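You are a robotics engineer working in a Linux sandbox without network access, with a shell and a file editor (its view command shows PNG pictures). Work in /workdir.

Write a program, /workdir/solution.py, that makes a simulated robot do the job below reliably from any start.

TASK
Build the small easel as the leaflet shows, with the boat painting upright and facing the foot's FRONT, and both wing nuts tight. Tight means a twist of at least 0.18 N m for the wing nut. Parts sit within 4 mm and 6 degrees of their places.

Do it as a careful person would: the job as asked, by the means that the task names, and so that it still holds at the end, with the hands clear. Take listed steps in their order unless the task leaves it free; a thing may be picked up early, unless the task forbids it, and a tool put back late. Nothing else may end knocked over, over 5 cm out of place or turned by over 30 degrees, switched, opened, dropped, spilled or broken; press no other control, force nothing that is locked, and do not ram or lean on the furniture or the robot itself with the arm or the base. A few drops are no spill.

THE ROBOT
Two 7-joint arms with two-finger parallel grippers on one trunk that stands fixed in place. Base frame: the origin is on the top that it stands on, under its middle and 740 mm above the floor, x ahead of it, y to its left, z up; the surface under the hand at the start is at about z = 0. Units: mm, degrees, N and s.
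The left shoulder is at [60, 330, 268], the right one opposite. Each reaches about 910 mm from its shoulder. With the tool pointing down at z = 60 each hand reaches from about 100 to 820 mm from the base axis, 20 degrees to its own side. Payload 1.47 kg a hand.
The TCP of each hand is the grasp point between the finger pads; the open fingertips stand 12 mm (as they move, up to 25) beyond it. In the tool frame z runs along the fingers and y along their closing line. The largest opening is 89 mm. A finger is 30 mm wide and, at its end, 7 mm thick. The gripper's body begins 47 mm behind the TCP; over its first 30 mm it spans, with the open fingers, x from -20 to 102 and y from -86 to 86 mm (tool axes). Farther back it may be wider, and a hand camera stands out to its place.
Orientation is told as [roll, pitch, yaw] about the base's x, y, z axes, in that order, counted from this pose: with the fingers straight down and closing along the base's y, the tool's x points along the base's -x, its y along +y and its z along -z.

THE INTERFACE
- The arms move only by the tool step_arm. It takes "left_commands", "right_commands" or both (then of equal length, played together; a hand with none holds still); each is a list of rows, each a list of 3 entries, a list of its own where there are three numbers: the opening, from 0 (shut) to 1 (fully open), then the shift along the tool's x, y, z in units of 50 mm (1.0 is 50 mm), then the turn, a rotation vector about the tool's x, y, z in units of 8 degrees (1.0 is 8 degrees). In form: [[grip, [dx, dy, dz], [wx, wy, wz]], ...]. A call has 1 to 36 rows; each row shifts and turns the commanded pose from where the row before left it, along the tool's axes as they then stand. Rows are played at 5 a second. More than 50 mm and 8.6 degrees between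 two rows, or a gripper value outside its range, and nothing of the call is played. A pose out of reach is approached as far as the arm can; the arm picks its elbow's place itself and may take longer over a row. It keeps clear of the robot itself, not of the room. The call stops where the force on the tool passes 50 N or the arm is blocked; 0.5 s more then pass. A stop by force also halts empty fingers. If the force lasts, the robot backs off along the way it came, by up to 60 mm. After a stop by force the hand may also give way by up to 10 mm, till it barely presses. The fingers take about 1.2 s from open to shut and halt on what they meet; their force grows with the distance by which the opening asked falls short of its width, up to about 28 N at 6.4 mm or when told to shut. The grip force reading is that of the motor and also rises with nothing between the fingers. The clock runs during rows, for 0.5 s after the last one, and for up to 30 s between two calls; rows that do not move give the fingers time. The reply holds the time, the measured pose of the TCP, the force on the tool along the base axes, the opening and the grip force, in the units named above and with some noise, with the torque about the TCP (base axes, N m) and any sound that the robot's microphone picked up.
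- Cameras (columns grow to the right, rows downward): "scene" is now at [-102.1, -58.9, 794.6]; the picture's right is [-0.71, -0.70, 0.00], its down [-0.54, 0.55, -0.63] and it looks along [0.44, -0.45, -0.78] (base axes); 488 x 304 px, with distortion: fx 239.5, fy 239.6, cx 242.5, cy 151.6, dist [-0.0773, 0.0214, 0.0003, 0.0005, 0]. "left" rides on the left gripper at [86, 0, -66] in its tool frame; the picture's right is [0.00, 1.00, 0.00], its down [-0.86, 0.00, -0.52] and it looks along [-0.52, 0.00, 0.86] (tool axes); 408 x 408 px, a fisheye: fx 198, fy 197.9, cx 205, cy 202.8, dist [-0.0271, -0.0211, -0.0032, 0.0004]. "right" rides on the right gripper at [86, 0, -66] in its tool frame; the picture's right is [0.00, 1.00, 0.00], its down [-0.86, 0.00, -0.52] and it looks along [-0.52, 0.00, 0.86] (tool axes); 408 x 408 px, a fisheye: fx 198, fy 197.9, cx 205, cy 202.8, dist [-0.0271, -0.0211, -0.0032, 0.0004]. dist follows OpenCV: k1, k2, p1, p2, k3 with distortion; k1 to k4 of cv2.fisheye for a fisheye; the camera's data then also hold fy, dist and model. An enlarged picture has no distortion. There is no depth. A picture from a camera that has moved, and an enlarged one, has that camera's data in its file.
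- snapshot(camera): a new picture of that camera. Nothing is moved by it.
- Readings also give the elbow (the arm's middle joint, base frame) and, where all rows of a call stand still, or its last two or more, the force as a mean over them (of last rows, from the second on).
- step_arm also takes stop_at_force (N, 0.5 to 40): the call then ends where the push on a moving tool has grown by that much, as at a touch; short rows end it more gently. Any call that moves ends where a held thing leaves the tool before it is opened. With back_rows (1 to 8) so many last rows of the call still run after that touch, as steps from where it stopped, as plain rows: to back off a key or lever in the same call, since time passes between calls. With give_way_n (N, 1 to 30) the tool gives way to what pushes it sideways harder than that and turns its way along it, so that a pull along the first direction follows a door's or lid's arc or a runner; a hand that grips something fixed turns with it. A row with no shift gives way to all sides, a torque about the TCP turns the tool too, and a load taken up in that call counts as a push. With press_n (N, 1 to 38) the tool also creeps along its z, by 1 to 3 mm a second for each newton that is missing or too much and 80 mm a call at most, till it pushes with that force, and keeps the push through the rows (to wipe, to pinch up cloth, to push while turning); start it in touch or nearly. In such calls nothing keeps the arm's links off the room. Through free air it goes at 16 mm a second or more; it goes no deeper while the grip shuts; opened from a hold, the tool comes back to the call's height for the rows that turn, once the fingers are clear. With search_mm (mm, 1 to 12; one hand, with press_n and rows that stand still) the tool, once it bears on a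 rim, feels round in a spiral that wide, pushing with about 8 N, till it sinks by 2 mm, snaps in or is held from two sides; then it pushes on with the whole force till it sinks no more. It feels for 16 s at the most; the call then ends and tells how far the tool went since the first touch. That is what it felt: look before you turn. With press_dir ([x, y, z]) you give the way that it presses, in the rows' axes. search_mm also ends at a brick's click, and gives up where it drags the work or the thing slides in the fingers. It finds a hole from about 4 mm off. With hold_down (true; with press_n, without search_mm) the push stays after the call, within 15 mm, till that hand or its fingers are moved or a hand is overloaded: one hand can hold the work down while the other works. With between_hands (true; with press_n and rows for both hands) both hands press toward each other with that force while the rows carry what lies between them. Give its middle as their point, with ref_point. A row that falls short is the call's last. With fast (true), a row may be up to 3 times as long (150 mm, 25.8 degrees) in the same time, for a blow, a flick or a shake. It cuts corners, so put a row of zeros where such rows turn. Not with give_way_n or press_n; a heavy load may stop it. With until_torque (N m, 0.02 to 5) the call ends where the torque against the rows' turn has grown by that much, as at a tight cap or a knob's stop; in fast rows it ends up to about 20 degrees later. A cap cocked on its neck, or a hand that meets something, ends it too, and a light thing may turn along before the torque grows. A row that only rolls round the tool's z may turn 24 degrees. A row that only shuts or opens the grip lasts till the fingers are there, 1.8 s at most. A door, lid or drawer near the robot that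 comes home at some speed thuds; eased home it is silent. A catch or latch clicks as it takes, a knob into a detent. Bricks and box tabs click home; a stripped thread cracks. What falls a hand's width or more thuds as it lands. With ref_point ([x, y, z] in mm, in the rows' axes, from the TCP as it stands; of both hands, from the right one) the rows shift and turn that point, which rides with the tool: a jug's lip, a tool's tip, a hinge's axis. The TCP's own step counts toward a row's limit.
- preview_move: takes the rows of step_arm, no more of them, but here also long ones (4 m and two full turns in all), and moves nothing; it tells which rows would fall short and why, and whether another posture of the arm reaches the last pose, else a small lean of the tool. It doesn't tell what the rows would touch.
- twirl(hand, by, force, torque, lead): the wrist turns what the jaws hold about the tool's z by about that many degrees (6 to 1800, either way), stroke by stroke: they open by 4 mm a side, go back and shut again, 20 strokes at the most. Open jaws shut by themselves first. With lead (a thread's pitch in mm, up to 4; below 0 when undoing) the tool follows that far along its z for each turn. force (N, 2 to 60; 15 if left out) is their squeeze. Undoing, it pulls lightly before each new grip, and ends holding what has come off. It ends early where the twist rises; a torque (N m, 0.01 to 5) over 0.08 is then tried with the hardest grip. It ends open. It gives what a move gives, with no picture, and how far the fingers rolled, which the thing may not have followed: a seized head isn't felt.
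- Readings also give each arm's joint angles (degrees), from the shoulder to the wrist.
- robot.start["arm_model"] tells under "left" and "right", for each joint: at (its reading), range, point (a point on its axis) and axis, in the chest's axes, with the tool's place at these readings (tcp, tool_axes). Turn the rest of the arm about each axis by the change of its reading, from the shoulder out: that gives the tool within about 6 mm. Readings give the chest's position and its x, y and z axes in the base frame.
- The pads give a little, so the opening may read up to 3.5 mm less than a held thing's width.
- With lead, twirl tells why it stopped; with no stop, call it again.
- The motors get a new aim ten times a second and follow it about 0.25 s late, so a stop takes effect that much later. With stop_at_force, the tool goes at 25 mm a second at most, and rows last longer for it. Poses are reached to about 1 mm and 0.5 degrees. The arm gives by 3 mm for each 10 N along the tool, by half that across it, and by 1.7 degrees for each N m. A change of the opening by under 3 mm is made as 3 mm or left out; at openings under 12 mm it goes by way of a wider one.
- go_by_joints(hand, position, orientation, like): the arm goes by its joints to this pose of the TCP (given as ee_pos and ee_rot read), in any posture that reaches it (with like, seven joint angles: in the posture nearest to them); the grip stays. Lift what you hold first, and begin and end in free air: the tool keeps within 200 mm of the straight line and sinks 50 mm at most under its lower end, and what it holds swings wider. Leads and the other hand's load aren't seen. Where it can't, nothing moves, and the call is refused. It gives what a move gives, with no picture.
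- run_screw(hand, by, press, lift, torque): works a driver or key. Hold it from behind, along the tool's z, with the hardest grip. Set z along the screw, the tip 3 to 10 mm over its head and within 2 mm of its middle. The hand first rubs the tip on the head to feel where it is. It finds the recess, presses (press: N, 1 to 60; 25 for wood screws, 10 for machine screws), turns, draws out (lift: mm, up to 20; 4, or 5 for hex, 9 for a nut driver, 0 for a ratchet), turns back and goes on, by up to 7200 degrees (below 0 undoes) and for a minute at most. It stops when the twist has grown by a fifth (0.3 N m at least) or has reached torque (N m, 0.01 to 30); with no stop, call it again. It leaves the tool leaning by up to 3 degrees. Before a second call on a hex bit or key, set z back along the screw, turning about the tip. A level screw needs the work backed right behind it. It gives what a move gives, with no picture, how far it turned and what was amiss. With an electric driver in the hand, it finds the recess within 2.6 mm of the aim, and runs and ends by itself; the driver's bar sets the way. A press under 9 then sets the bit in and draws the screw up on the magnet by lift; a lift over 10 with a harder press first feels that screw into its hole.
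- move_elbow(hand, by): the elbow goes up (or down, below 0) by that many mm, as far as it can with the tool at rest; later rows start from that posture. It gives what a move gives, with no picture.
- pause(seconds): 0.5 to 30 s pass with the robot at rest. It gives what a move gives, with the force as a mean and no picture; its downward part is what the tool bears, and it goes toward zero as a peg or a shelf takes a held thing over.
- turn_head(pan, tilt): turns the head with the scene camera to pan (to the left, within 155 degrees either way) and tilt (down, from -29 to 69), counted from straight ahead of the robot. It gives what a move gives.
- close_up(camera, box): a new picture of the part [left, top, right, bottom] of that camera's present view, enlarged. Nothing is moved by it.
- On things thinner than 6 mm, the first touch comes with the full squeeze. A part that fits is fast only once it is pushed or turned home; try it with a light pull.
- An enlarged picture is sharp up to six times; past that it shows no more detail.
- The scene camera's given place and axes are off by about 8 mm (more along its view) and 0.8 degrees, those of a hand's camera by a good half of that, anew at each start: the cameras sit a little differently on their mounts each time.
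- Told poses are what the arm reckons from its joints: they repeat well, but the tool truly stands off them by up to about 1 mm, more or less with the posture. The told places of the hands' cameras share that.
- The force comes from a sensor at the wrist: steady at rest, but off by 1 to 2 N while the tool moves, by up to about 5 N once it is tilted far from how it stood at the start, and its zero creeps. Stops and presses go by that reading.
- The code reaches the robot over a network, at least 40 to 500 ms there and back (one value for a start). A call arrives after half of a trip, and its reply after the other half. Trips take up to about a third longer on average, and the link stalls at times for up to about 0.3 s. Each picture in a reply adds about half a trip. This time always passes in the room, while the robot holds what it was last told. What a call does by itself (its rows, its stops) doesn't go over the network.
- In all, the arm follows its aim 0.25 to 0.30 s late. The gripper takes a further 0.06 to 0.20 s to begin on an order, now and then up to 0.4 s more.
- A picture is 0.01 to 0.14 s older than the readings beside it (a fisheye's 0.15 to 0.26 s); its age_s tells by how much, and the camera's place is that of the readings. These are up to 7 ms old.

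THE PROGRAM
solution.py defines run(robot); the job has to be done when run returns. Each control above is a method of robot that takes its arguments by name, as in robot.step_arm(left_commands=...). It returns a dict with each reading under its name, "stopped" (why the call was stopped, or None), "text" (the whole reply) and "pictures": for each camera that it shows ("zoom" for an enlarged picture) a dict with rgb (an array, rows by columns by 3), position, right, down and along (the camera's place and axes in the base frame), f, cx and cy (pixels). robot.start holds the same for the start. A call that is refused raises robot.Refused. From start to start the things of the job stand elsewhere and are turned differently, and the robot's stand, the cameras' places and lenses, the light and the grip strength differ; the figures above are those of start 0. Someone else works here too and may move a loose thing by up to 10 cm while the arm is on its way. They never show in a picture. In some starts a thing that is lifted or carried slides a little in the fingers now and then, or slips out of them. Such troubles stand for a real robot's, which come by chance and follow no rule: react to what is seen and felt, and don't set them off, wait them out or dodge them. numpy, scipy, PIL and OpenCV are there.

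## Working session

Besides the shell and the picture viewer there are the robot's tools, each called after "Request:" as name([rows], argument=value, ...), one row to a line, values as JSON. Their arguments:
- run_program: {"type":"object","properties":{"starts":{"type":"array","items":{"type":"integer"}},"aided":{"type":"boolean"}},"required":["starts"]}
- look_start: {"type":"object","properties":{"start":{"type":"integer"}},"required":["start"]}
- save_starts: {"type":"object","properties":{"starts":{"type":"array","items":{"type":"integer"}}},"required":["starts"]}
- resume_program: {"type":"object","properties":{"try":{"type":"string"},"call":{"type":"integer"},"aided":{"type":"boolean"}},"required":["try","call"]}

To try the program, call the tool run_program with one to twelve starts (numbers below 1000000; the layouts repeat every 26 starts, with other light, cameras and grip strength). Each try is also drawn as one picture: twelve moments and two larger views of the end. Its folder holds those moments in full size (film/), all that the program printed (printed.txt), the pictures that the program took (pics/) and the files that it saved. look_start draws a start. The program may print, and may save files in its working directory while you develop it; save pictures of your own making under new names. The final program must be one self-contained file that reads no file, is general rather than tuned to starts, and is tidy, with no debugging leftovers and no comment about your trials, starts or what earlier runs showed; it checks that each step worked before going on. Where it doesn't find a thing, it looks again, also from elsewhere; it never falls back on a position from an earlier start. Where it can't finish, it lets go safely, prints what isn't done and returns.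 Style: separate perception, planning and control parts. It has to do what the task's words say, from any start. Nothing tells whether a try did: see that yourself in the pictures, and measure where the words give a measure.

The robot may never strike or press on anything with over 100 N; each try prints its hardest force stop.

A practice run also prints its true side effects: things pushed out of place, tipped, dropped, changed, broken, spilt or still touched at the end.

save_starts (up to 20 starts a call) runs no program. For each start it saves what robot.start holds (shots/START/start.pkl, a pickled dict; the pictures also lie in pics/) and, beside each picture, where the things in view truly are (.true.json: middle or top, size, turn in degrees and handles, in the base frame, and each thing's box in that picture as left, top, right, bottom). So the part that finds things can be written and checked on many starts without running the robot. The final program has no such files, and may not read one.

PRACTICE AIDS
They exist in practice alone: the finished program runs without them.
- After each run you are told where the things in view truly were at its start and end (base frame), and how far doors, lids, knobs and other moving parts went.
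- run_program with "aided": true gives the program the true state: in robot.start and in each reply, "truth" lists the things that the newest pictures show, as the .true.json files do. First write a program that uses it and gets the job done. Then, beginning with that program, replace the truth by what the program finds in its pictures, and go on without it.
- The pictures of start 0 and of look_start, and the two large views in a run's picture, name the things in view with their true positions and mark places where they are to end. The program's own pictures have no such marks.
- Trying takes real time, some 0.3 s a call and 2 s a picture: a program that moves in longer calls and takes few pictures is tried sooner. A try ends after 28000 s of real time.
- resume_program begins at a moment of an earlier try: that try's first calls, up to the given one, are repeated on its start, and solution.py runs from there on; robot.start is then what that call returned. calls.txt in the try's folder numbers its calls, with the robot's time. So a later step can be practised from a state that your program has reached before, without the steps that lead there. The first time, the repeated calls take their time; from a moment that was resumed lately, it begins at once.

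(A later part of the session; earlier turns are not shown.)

```bash
cd /workdir/dev; cat src/a_geometry.py src/b_shapes.py src/c_catalogue.py
```

```text
import contextlib
import functools
import itertools
import warnings
from dataclasses import dataclass, field, replace

import cv2
import numpy as np
from scipy.optimize import least_squares, linprog
from scipy.sparse.csgraph import dijkstra
from scipy.spatial import ConvexHull
from scipy.spatial.transform import Rotation

warnings.filterwarnings('ignore', 'Gimbal lock')    # any of the angles that give the same orientation will do

# ======================================================================================
# Geometry. Poses are 4 x 4 matrices; lengths are in mm and angles in degrees.
# ======================================================================================

X, Y, Z = np.eye(3)
TOOL_DOWN = np.diag([-1.0, 1.0, -1.0])


def unit(v):
    v = np.asarray(v, float)
    return v / (np.linalg.norm(v, axis=-1, keepdims=True) + 1e-12)


def pose(place=(0, 0, 0), axes=None):
    T = np.eye(4)
    T[:3, 3] = place
    if axes is not None:
        T[:3, :3] = axes
    return T


def shift(x=0.0, y=0.0, z=0.0):
    return pose((x, y, z))


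def turn(axis, degrees=1.0):
    return pose(axes=Rotation.from_rotvec(np.asarray(axis, float) * degrees, degrees=True).as_matrix())


def inverse(T):
    return pose(-T[:3, :3].T @ T[:3, 3], T[:3, :3].T)


def apply(T, points):
    return np.asarray(points, float) @ T[:3, :3].T + T[:3, 3]


def rotation_vector(T):
    return Rotation.from_matrix(T[:3, :3]).as_rotvec(degrees=True)


def twist_pose(twist):
    """The pose for a small motion given as three shifts and a rotation vector."""
    return pose(twist[:3], turn(twist[3:])[:3, :3])


def pose_twist(T):
    return np.r_[T[:3, 3], rotation_vector(T)]


def apart(A, B):
    """The distance and the angle between two poses."""
    return np.linalg.norm(A[:3, 3] - B[:3, 3]), np.linalg.norm(rotation_vector(inverse(A) @ B))


def between(A, B, share):
    place = A[:3, 3] + share * (B[:3, 3] - A[:3, 3])
    return pose(place, (A @ turn(rotation_vector(inverse(A) @ B), share))[:3, :3])


def bearing(v):
    return np.degrees(np.arctan2(v[1], v[0]))


def box(x0, x1, y0, y1, z0, z1):
    return np.array([sorted((x0, x1)), sorted((y0, y1)), sorted((z0, z1))], float)


def box_corners(b):
    return np.array(list(itertools.product(*b)))


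def both_sides(*boxes):
    """The boxes and their mirror images about x = 0."""
    return list(boxes) + [box(*-b[0], *b[1], *b[2]) for b in boxes]


def ring(radius, z, x=0.0, y=0.0, count=16):
    a = np.arange(count) * 2 * np.pi / count
    return np.c_[x + radius * np.cos(a), y + radius * np.sin(a), np.full(count, z)]


# ======================================================================================
# Shapes: what the things look like and how much room they take
# ======================================================================================

@dataclass
class Boxes:
    """Rounded boxes, each with a frame, half sizes and a radius by which it is swollen."""

    frames: np.ndarray
    halves: np.ndarray
    radii: np.ndarray

    @classmethod
    def of(cls, boxes, frame=np.eye(4), radius=0.0):
        boxes = np.reshape(boxes, (-1, 3, 2))
        frames = np.reshape([frame @ pose(middle) for middle in boxes.mean(2)], (-1, 4, 4))
        return cls(frames, (boxes[..., 1] - boxes[..., 0]) / 2, np.full(len(boxes), float(radius)))

    def __add__(self, other):
        return Boxes(*(np.concatenate(pair) for pair in zip(vars(self).values(), vars(other).values())))

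    def __getitem__(self, rows):
        return Boxes(*(values[rows] for values in vars(self).values()))

    def at(self, poses, swell=0.0):
        """A copy of the boxes at each of the poses."""
        poses = np.reshape(poses, (-1, 1, 4, 4))
        return Boxes((poses @ self.frames).reshape(-1, 4, 4), np.tile(self.halves, (len(poses), 1)),
                     np.tile(self.radii + swell, len(poses)))

    def gaps(self, other, horizon=40.0):
        """For each box the least distance to any of the others, by the test of separating axes."""
        offsets = np.einsum('mnk,nkj->mnj', self.frames[:, None, :3, 3] - other.frames[:, :3, 3], other.frames[:, :3, :3])
        rough = np.linalg.norm(np.maximum(np.abs(offsets) - other.halves, 0), axis=2) - other.radii
        mine, theirs = np.nonzero(rough < horizon + (np.linalg.norm(self.halves, axis=1) + self.radii)[:, None])
        a, b, t = other.halves[theirs], self.halves[mine], offsets[mine, theirs]
        R = other.frames[theirs, :3, :3].transpose(0, 2, 1) @ self.frames[mine, :3, :3]
        size = np.abs(R)
        by_first = np.abs(t) - a - np.einsum('kij,kj->ki', size, b)
        by_second = np.abs(np.einsum('ki,kij->kj', t, R)) - b - np.einsum('ki,kij->kj', a, size)
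        u, v = [1, 2, 0], [2, 0, 1]
        by_edges = (np.abs(t[:, v, None] * R[:, u] - t[:, u, None] * R[:, v])
                    - a[:, u, None] * size[:, v] - a[:, v, None] * size[:, u]
                    - b[:, None, u] * size[:, :, v] - b[:, None, v] * size[:, :, u])
        by_edges = np.where(size < 0.999, by_edges / np.sqrt(np.maximum(1 - R * R, 1e-6)), -np.inf)
        found = np.c_[by_first, by_second, by_edges.reshape(-1, 9)].max(1) - self.radii[mine] - other.radii[theirs]
        least = np.full(len(self.radii), horizon)
        np.minimum.at(least, mine, found)
        return least


def capsules(starts, ends, radius):
    along = unit(ends - starts)
    across = unit(np.cross(along, [0.3, 0.5, 0.81]))
    frames = np.tile(np.eye(4), (len(starts), 1, 1))
    frames[:, :3] = np.stack([across, np.cross(along, across), along, (starts + ends) / 2], -1)
    return Boxes(frames, np.outer(np.linalg.norm(ends - starts, axis=1) / 2, Z), np.full(len(starts), float(radius)))


class Shape:
    """Convex solids, with points along their edges for matching against pictures.

    A row of `edges` holds a point, its tangent, the normals of the two faces that meet
    there, its kind, and whether it is of a warm colour, as `warm` stood when it was added.
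    """

    RIDGE, GROOVE, ROUND, PRINT = range(4)

    def __init__(self, spacing=2.5, warm=True):
        self.spacing, self.warm = spacing, warm
        self.edges = np.zeros((0, 14))
        self.solids = []
        self.planes = []
        self.boxes = Boxes.of([])

    @classmethod
    def of(cls, boxes):
        shape = cls()
        for frame, half in zip(boxes.frames, boxes.halves + boxes.radii[:, None]):
            shape.add_solid(box_corners(np.c_[-half, half]), frame)
        return shape

    def add_solid(self, corners, frame=np.eye(4)):
        self.boxes += Boxes.of(np.c_[np.min(corners, 0), np.max(corners, 0)], frame)
        corners = apply(frame, corners)
        self.solids.append(corners)
        self.planes.append(np.unique(ConvexHull(corners).equations.round(5), axis=0))
        return self

    def add_line(self, a, b, first, second, kind=RIDGE):
        a, b = np.asarray(a, float), np.asarray(b, float)
        length = np.linalg.norm(b - a)
        count = int(np.clip(length / self.spacing, min(length / 1.5, 6), 45))
        if length > 2.5:
            inset = min(1.5, length / 4) / length
            points = a + np.linspace(inset, 1 - inset, count)[:, None] * (b - a)
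            rest = np.r_[unit(b - a), unit(first), unit(second), kind, self.warm and kind != self.PRINT]
            self.edges = np.vstack([self.edges, np.c_[points, np.tile(rest, (count, 1))]])
        return self

    def add_blocks(self, blocks, holes=()):
        """The union of the boxes in `blocks`, less the boxes in `holes`."""
        cuts = [np.unique([b[k] for b in list(blocks) + list(holes)]) for k in range(3)]
        middles = np.stack(np.meshgrid(*[(c[1:] + c[:-1]) / 2 for c in cuts], indexing='ij'), -1)

        def within(boxes):
            return sum(((middles > b[:, 0]) & (middles < b[:, 1])).all(-1) for b in boxes) > 0

        filled = np.pad(within(blocks) & ~np.bool_(within(holes)), 1)
        for k in range(3):
            i, j = (k + 1) % 3, (k + 2) % 3
            cells = filled.transpose(i, j, k)
            for a, b in itertools.product(range(len(cuts[i])), range(len(cuts[j]))):
                around = [tuple(cells[a:a + 2, b:b + 2, c + 1].ravel()) for c in range(len(cuts[k]) - 1)]
                for quarters, run in itertools.groupby(enumerate(around), key=lambda item: item[1]):
                    if sum(quarters) % 2:
                        run = [c for c, _ in run]
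                        ridge = sum(quarters) == 1
                        odd = quarters.index(ridge)
                        sign = 1 if ridge else -1
                        ends = np.zeros((2, 3))
                        ends[:, i], ends[:, j], ends[:, k] = cuts[i][a], cuts[j][b], cuts[k][[run[0], run[-1] + 1]]
                        self.add_line(*ends, np.eye(3)[i] * sign * (1 - odd // 2 * 2),
                                      np.eye(3)[j] * sign * (1 - odd % 2 * 2), self.RIDGE if ridge else self.GROOVE)
        for b in blocks:
            self.add_solid(box_corners(b))
        return self

    def add_circle(self, radius, z, facing, outward=1, x=0.0, y=0.0):
        """The rim where a level face (facing up: 1, down: -1) meets a round wall."""
        count = int(np.clip(radius * 5, 16, 48))
        radial = ring(1, 0, count=count)
        rows = np.c_[ring(radius, z, x, y, count), np.cross(Z, radial), np.tile(Z * facing, (count, 1)),
                     radial * outward, np.tile([self.RIDGE, self.warm], (count, 1))]
        self.edges = np.vstack([self.edges, rows])
        return self

    def add_cylinder(self, radius, z0, z1, rims=(-1, 1)):
        sides = ring(1, 0, count=24)
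        half = turn(Z, 7.5)
        for side in sides:
            self.add_line(side * radius + Z * z0, side * radius + Z * z1,
                          apply(half, side), apply(inverse(half), side), self.ROUND)
        for facing in rims:
            self.add_circle(radius, z1 if facing > 0 else z0, facing)
        return self.add_solid(np.vstack([ring(radius, z, count=12) for z in (z0, z1)]))

    def add_hull(self, corners):
        hull = ConvexHull(corners)
        normals = hull.equations[:, :3]
        for face, neighbours in enumerate(hull.neighbors):
            for k, other in enumerate(neighbours):
                if other > face and normals[face] @ normals[other] < 0.99:
                    self.add_line(*hull.points[np.delete(hull.simplices[face], k)], normals[face], normals[other])
        return self.add_solid(corners)

    def add_print(self, corners, normal):
        for a, b in zip(corners, np.roll(corners, -1, 0)):
            self.add_line(a, b, normal, normal, self.PRINT)
        return self

    def drop_edges(self, unwanted):
        self.edges = self.edges[~unwanted(*self.edges[:, :3].T)]
        return self

    @property
    def corners(self):
        return np.vstack(self.solids)

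    @property
    def middle(self):
        return (self.corners.min(0) + self.corners.max(0)) / 2

    def hides(self, points, eye):
        """Which of the points lie behind a solid as seen from the eye (all in the shape's frame)."""
        hidden = np.zeros(len(points), bool)
        rays = eye - points
        for planes in self.planes:
            height = points @ planes[:, :3].T + planes[:, 3] + 0.15
            rate = rays @ planes[:, :3].T
            crossing = -height / np.where(np.abs(rate) < 1e-9, 1e-9, rate)
            enter = np.where(rate < -1e-9, crossing, 0).max(1)
            leave = np.where(rate > -1e-9, crossing, 1).min(1)
            hidden |= enter < leave
        return hidden


# ======================================================================================
# The catalogue. A part's frame is that of the built easel: x right, y back, z up.
# ======================================================================================

CAMERA = pose((86, 0, -66), np.c_[Y, unit([-0.8565, 0, -0.5162]), unit([-0.5162, 0, 0.8565])])
WIDEST = 88.8


def fingertip_depth(opening):
    """How far the fingertips stand beyond the TCP; they swing on links 55 mm long."""
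    return np.sqrt(55 ** 2 - (opening / 2 - 8.9) ** 2) - 30


@functools.lru_cache(maxsize=None)
def hand_shape(opening):
    tip, pad = fingertip_depth(opening), opening / 2
    hand = Shape()
    for side in (1, -1):
        hand.add_solid(box_corners(box(-16, 16, side * pad, side * (pad + 7), tip - 48, tip)))
        hand.add_solid(box_corners(box(-16, 16, side * pad, side * (pad + 13), tip - 48, tip - 12)))
        hand.add_solid(box_corners(box(-16, 16, side * (pad + 4), side * (pad + 19), tip - 54, tip - 36)))
        hand.add_solid(box_corners(box(-8, 8, side * (pad + 10), side * (56 + 0.35 * opening), -85, tip - 45)))
    return hand.add_solid(box_corners(box(-26, 26, -54, 54, -80, -44)))


@functools.lru_cache(maxsize=None)
def hand_boxes(opening):
    """The room that the fingers, the gripper's body, its camera and the wrist take."""
    body = [box(-35, 35, -54, 54, -180, -80), box(-62, -35, -18, 18, -120, -78),
            box(70, 106, -14, 14, -100, -58), box(30, 80, -4.5, 4.5, -126, -80)]
    return hand_shape(opening).boxes + Boxes.of(body) + Boxes.of([box(-10, 10, -10, 10, -270, -200)], radius=34)


@dataclass
class Grasp:
    """The tool's pose in the part's frame, the part's width between the pads, and how poor a hold it is."""

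    tool: np.ndarray
    width: float
    cost: float
    closes: bool = True


def pinches(points, across, width, leans, depths, cost=0.0, asides=(0,)):
    """Grasps that close along `across` on each point, the better ones first in each list.

    The tool points down, but for its lean about the closing line, which raises the camera.
    The fingertips end a depth beyond the point, and their middle lies aside of it.
    """
    grasps = []
    for (a, point), (b, lean), (c, depth), (d, aside), side in itertools.product(
            *map(enumerate, (points, leans, depths, asides)), (1, -1)):
        closing = side * unit(across)
        down = -Z if abs(closing[2]) < 0.5 else Y
        tool = pose(point, np.c_[np.cross(closing, down), closing, down]) @ turn(Y, lean)
        grasps.append(Grasp(tool @ shift(x=aside, z=depth - fingertip_depth(width)), width, cost + a + b + c + d))
    return grasps


def by_a_corner(x, y, z, width, lean, corner, cost):
    """Grasps that close along x and lean toward y or -y, with the fingertips' lower (1) or upper (-1) corner at the point."""
    return [grasp for side, sense in itertools.product((1, -1), (1, -1))
            for grasp in pinches([(x, side * y, z)], X, width, [sense * lean], [0], cost, [16 * sense * corner])
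            if grasp.tool[1, 2] * side > 0]


def along_x(offsets, y, z):
    return [(x, y, z) for x in offsets]


@dataclass(eq=False)
class Kind:
    """A kind of thing."""

    name: str
    shape: Shape
    rests: list = field(default_factory=lambda: [np.eye(4)])    # turns in which it can lie, the usual one first
    twins: list = field(default_factory=lambda: [np.eye(4)])    # turns that leave it the same
    places: list = field(default_factory=list)                  # its poses in the foot's frame
    grasps: list = field(default_factory=list)                  # for building it in
    carries: list = field(default_factory=list)                 # further grasps, for moving it on the table
    pulls: list = field(default_factory=list)                   # grasps and hooks for pulling it over the table
    rolled: list = field(default_factory=list)                  # grasps across a long part that lies the wrong way up
    ends: list = field(default_factory=list)                    # grasps on its ends, for the hand that rolls it over
    travel: float = 0.0                                         # how far above its place it is free of the easel
    stand_off: float = 0.0                                      # how far in front of that it waits
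    play: tuple = (0.6, 0.6)                                    # how widely to feel for its place, along tool x and y

    @property
    def least_support(self):
        """How much of its outline must show; more of a thing of wood than of a pale or shiny one."""
        return 0.7 if self in WOODEN else 0.55

    def waiting(self, target):
        """The pose in which it waits before it is lowered to the target."""
        return shift(z=self.travel + 22) @ target @ shift(y=-self.stand_off)

    def resting(self, x, y, yaw, rest=0):
        """The pose in which it lies on the table with its middle over (x, y)."""
        turned = turn(Z, yaw) @ self.rests[rest] @ pose(-self.shape.middle)
        return shift(x, y, -self.lowest(turned)) @ turned

    def likeness(self, rest):
        """In how many turns about the vertical it is the same, in this rest."""
        up = self.rests[rest][2, :3]
        return sum(np.allclose(up @ twin[:3, :3], up) for twin in self.twins)

    def lowest(self, T):
        return apply(T, self.shape.corners)[:, 2].min()

    def level(self, T):
        """The pose in which it lies flat, if this one is all but that; else this one."""
        up = max(((rest @ twin)[2, :3] for rest in self.rests for twin in self.twins), key=lambda axis: axis @ T[2, :3])
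        middle, axis = pose(apply(T, self.shape.middle)), np.cross(T[:3, :3] @ up, Z)
        flat = middle @ turn(unit(axis), np.degrees(np.arcsin(min(np.linalg.norm(axis), 1)))) @ inverse(middle) @ T
        return flat if np.abs(apply(flat - T, self.shape.corners)).max() < 3 else T


HALF_TURN = [np.eye(4), turn(Z, 180)]
ON_FACE, ON_BACK, UPSIDE_DOWN = turn(X, 90), turn(X, -90), turn(X, 180)
SPAN, UPRIGHT_Y = 70, -5
IN_HOLDER = 8               # how high the painting stands in its holder
PITCH, THREAD = 1.0, 5.0    # how far a wing nut sinks in a turn, and in all
LEANS = (0, 15, -15, 30, -30)


def rollable(kind):
    """Give a long part, which lies along x in all its rests, the grasps for rolling it over."""
    for rest in range(1, len(kind.rests)):
        lying = kind.resting(0, 0, 0, rest)
        width = np.ptp(apply(lying, kind.shape.corners)[:, 1])
        across = pinches(along_x((0, 25, -25), 0, 0), Y, width, LEANS, (-2.5, -7, -11))
        kind.rolled += [replace(grasp, tool=twin @ inverse(lying) @ grasp.tool) for grasp in across for twin in kind.twins]
    size = np.ptp(kind.shape.corners, axis=0)
    for inward in np.outer((1, -1), np.eye(3)[size.argmax()]):
        tips = pose(kind.shape.middle - inward * (size.max() / 2 - 40), np.c_[np.cross(Y, inward), Y, inward])
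        kind.ends.append(Grasp(tips @ shift(z=-fingertip_depth(size[1])), size[1], 0))
    return kind


def make_foot():
    shape = Shape().add_blocks(
        both_sides(box(54, 86, -85, 85, 0, 28), box(54, 86, -45, -21, 28, 44)) + [box(-54, 54, -70.5, -45, 7, 28)],
        both_sides(box(61.8, 78.2, -12.2, 2.2, 6, 28), box(54, 86, 46.5, 63.5, 15.5, 28)))
    shape.add_print(np.array([[-30, -67, 28], [30, -67, 28], [30, -49, 28], [-30, -49, 28]]), Z)
    by_an_end = [grasp for x, lean in itertools.product((-SPAN, SPAN), (5, 20, 35))
                 for grasp in by_a_corner(x, -73.5, 4 + 32 * np.sin(np.radians(lean)), 32, lean, -1, lean / 20)]
    return Kind('foot', shape, pulls=by_an_end)


def make_rail():
    shape = Shape().add_blocks([box(-86, 86, -8, 8, 12, 26), box(-53.5, 53.5, -8, 8, 0, 12)])
    return Kind('back rail', shape, [np.eye(4), ON_FACE, UPSIDE_DOWN], HALF_TURN, [shift(0, 55, 3.5)],
                pinches(along_x((0, 20, -20), 0, 14), Y, 16, LEANS, (10, 5, 0)),
                pinches(along_x((45, -45, 70, -70), 0, 18), Y, 16, LEANS, (8,), 4), travel=28, play=(0.3, 0.45))


def make_upright():
    shape = Shape().add_blocks([box(-14, 14, -7, 7, 22, 38)])
    shape.add_hull(np.vstack([box_corners(box(-8, 8, -7, 7, 1.5, 22)), box_corners(box(-6.6, 6.6, -5.6, 5.6, 0, 1))]))
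    shape.add_hull(np.vstack([box_corners(box(-10, 10, -7, 7, 38, 210.5)), box_corners(box(-7, 7, -4, 4, 211, 214))]))
    shape.drop_edges(lambda x, y, z: np.isin(z, (22, 38)) & (np.abs(x) < 10) & (np.abs(y) < 7))
    shape.warm = False
    shape.add_cylinder(3, 214, 237, rims=(1,)).add_circle(2.05, 238, 1)

    def by_the_shaft(leans):
        points = [(0, 0, z) for z in (100, 120, 80, 140, 160)]
        depths = (5 - 16 * np.abs(np.cos(np.radians(leans)))) / np.abs(np.sin(np.radians(leans)))
        return sum((pinches(points, X, 20, [lean], [depth], cost) for cost, (lean, depth) in enumerate(zip(leans, depths))), [])

    rests = [turn(Y, 90) @ turn(Z, -90), turn(Y, 90)]
    return Kind('upright', shape, rests, HALF_TURN, [shift(x, UPRIGHT_Y, 6) for x in (-SPAN, SPAN)],
                by_the_shaft((-55, -45, -65, -75, -90)), by_the_shaft((-90, 90, 110, -110, 70)), travel=22)


def make_ledge():
    shape = Shape().add_blocks([box(-135, 135, -27, 27, 0, 12)], both_sides(box(59.3, 80.7, 5.3, 20.7, 0, 12)))
    shape.add_hull(np.vstack([box_corners(box(-85, 85, -19.5, -13.5, 12, 18)), box_corners(box(-85, 85, -17, -16, 19, 21))]))
    for x in (-113, 113):
        shape.add_circle(15.5, 12, 1, -1, x, -3)

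    def across(offsets, leans):
        return [grasp for x, lean in itertools.product(offsets, leans)
                for grasp in pinches(along_x((x, -x), 0, 6), Y, 54, [lean], [4 - abs(lean) / 3.6], x / 40 + abs(lean) / 15)]

    hooks = [replace(grasp, closes=False) for x, lean in itertools.product((0, 25, -25, 50, -50), (30, 42, 54))
             for grasp in by_a_corner(x, 32 + 9 * np.tan(np.radians(lean)), 3, 66, lean, 1, lean / 20 + abs(x) / 25)]
    astride = pinches([(0, 0, 6)], Y, 54, (0,), (4.5,), asides=(17,))
    return Kind('ledge', shape, [shift(), UPSIDE_DOWN, ON_FACE, ON_BACK], places=[shift(0, -18, 44)],
                grasps=astride + pinches([(0, -16.5, 12.6)], Y, 6, (0,), (0,), 9),
                carries=across((0, 25), LEANS), pulls=hooks + across((60, 110), LEANS), travel=200)


def make_painting():
    shape = Shape(warm=False).add_blocks([box(-80, 80, -8, 8, 0, 120)])
    grasps = pinches(along_x((0, 15, -15, 30, -30), 0, 110), Y, 16, (0, -10, 10, -20, 20, -30, 30), (12, 6))
    return Kind('painting', shape, [np.eye(4), ON_BACK, ON_FACE], places=[shift(0, -21.5, 56)], grasps=grasps,
                travel=12, stand_off=28, play=(0.2, 0.9))


def make_clamp():
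    shape = Shape().add_blocks([box(-95, 95, -23, 23, 8, 22), box(-40, 40, -21, -17, 0, 8), box(-40, 40, 2, 6, 0, 8)],
                               both_sides(box(59.3, 80.7, 1.3, 16.7, 8, 22)))
    return Kind('canvas clamp', shape, [shift(), UPSIDE_DOWN, ON_FACE, ON_BACK], places=[shift(0, -14, 168)],
                grasps=pinches(along_x((0, 15, -15), 0, 15), Y, 46, LEANS, (10, 5)),
                carries=pinches(along_x((45, -45, 75, -75), 0, 15), Y, 46, LEANS, (7,), 4), travel=76)


def make_head_rail():
    shape = Shape().add_blocks([box(-92, 92, -12, 12, 0, 12)])
    for x in (-SPAN, SPAN):
        shape.add_circle(4, 12, 1, -1, x).add_circle(4, 0, -1, -1, x)
    return Kind('head rail', shape, [np.eye(4), ON_FACE], HALF_TURN, [shift(0, UPRIGHT_Y, 221)],
                pinches(along_x((0, 20, -20), 0, 6), Y, 24, LEANS, (4.5, 0, -4)),
                pinches(along_x((45, -45, 75, -75), 0, 6), Y, 24, LEANS, (4.5, 0), 4), travel=24)


def make_nut():
    shape = Shape(1.2).add_cylinder(8.5, 0, 10).add_circle(3.1, 10, 1, -1).add_circle(3.1, 0, -1, -1)
    wing = [(6.5, 10.2), (8, 3), (12, 3.1), (18.9, 13.3), (18.3, 21), (12.2, 21)]
    for side in (1, -1):
        shape.add_hull([(side * x, y, z) for x, z in wing for y in (-2, 2)])
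    rests = [np.eye(4), ON_FACE, ON_FACE @ turn(Z, 20.5), ON_FACE @ turn(Z, -20.5), turn(X, 120.6)]
    nut = Kind('wing nut', shape, rests, HALF_TURN, [shift(x, UPRIGHT_Y, 238.5) for x in (-SPAN, SPAN)],
               pinches([(0, 0, 11.7)], Y, 4, (0,), (0,)), travel=6)
    for lying in (nut.resting(0, 0, 0, rest) for rest in range(1, len(rests))):
        by_the_tips = pinches([(0, apply(lying, 17 * Z)[1], 1.5)], X, 37.3, (0,), (0,))
        nut.carries += [replace(grasp, tool=inverse(lying) @ grasp.tool) for grasp in by_the_tips]
    return nut


def make_cup():
    shape = Shape(warm=False).add_cylinder(18.5, 14, 32).add_circle(16, 32, 1, -1)
    shape.add_cylinder(15, 1.3, 14, rims=()).add_cylinder(13.8, 0, 1.3, rims=(-1,))
    rounds = [turn(Z, angle) for angle in range(0, 360, 20)]

    def all_round(z, leans, depths):
        return sum((pinches([(0, 0, z)], apply(T, Y), 37, leans, depths) for T in rounds[:9]), [])

    return Kind('dipper cup', shape, [shift(), ON_FACE, UPSIDE_DOWN], rounds, [shift(x, -21, 42) for x in (-113, 113)],
                all_round(24, (-30, -40, -20, 30, 40, 55), (2, -2)),
                all_round(24, (0,), (10,)) + all_round(17.5, (135, -135), (2,)), travel=14)


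def holder_shape(loaded):
    shape = Shape().add_blocks([box(-60, 60, -30, 30, 0, 7), box(-60, 60, 9.5, 20, 7, 29), box(-60, 60, -20, -9.5, 7, 29)])
    shape.warm = False
    return shape.add_blocks([box(-80, 80, -8, 8, IN_HOLDER, IN_HOLDER + 120)]) if loaded else shape


BOARD = shift(0, -96.5, 2) @ turn(X, -30)
LEAFLET_LINES = {286: [(-197, -11)], 250: [], 213: [(-195, -115), (-93, -12), (33, 67), (128, 176)], 178: [],
                 125: [(-169, -133), (-69, -31), (33, 67), (133, 167)], 93: [], 36: [(-171, -132), (-52, 0), (70, 180)]}


def make_leaflet():
    shape = Shape(warm=False).add_solid(box_corners(box(-210, 210, 0, 110, 0, 160)), BOARD)
    shape.add_solid(box_corners(box(-210, 210, 0, 45, 160, 305)), BOARD)
    return Kind('leaflet', shape.add_solid(box_corners(box(-210, 210, 0, 97, 0, 100))))


RAIL, UPRIGHT, LEDGE, CLAMP, HEAD_RAIL = map(rollable, (make_rail(), make_upright(), make_ledge(), make_clamp(), make_head_rail()))
FOOT, PAINTING, NUT, CUP, LEAFLET = make_foot(), make_painting(), make_nut(), make_cup(), make_leaflet()
HOLDER, LOADED_HOLDER = Kind('holder', holder_shape(False), twins=HALF_TURN), holder_shape(True)
LEAFLET_STEPS = [RAIL, UPRIGHT, UPRIGHT, LEDGE, PAINTING, CLAMP, HEAD_RAIL, NUT, NUT, CUP, CUP]
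INVENTORY = [LEAFLET, FOOT, HOLDER] + LEAFLET_STEPS
WOODEN = (FOOT, LEDGE, CLAMP, UPRIGHT, HEAD_RAIL, RAIL)


ROUGH = 10.0


@dataclass(eq=False)
class Thing:
    """A thing as last seen; `doubt` is how many mm its pose may be off, `place` where it was built in."""

    kind: Kind
    pose: np.ndarray
    doubt: float = 1.0
    place: np.ndarray = None

    @property
    def middle(self):
        return apply(self.pose, self.kind.shape.middle)

    @property
    def corners(self):
        return apply(self.pose, self.kind.shape.corners)


class Scene(list):
    """The things on the table."""

    def of_kind(self, kind):
        return [thing for thing in self if thing.kind is kind]

    def loose(self, kind):
        return [thing for thing in self.of_kind(kind) if thing.place is None]

    def built(self, kind):
        return [thing for thing in self.of_kind(kind) if thing.place is not None]

    @property
    def foot(self):
        return self.of_kind(FOOT)[0]

    def free_places(self, kind):
        return [place for place in kind.places if not any(thing.place is place for thing in self)]

    def steps_left(self):
        return [kind for kind in dict.fromkeys(LEAFLET_STEPS) for _ in self.free_places(kind)]

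    def missing(self):
        return [kind for kind in dict.fromkeys(INVENTORY) if len(self.of_kind(kind)) < INVENTORY.count(kind)]

    def with_riders(self, thing):
        """The thing and whatever moves along with it."""
        return [other for other in self if other is thing or (thing.kind is FOOT and other.place is not None)]

    def move(self, thing, T):
        motion = T @ inverse(thing.pose)
        for other in self.with_riders(thing):
            other.pose = motion @ other.pose

    def copy(self):
        return Scene(replace(thing) for thing in self)

    def around(self, *things):
        """The (shape, pose) pairs of all but these things."""
        return [(other.kind.shape, other.pose) for other in self if other not in things]
```

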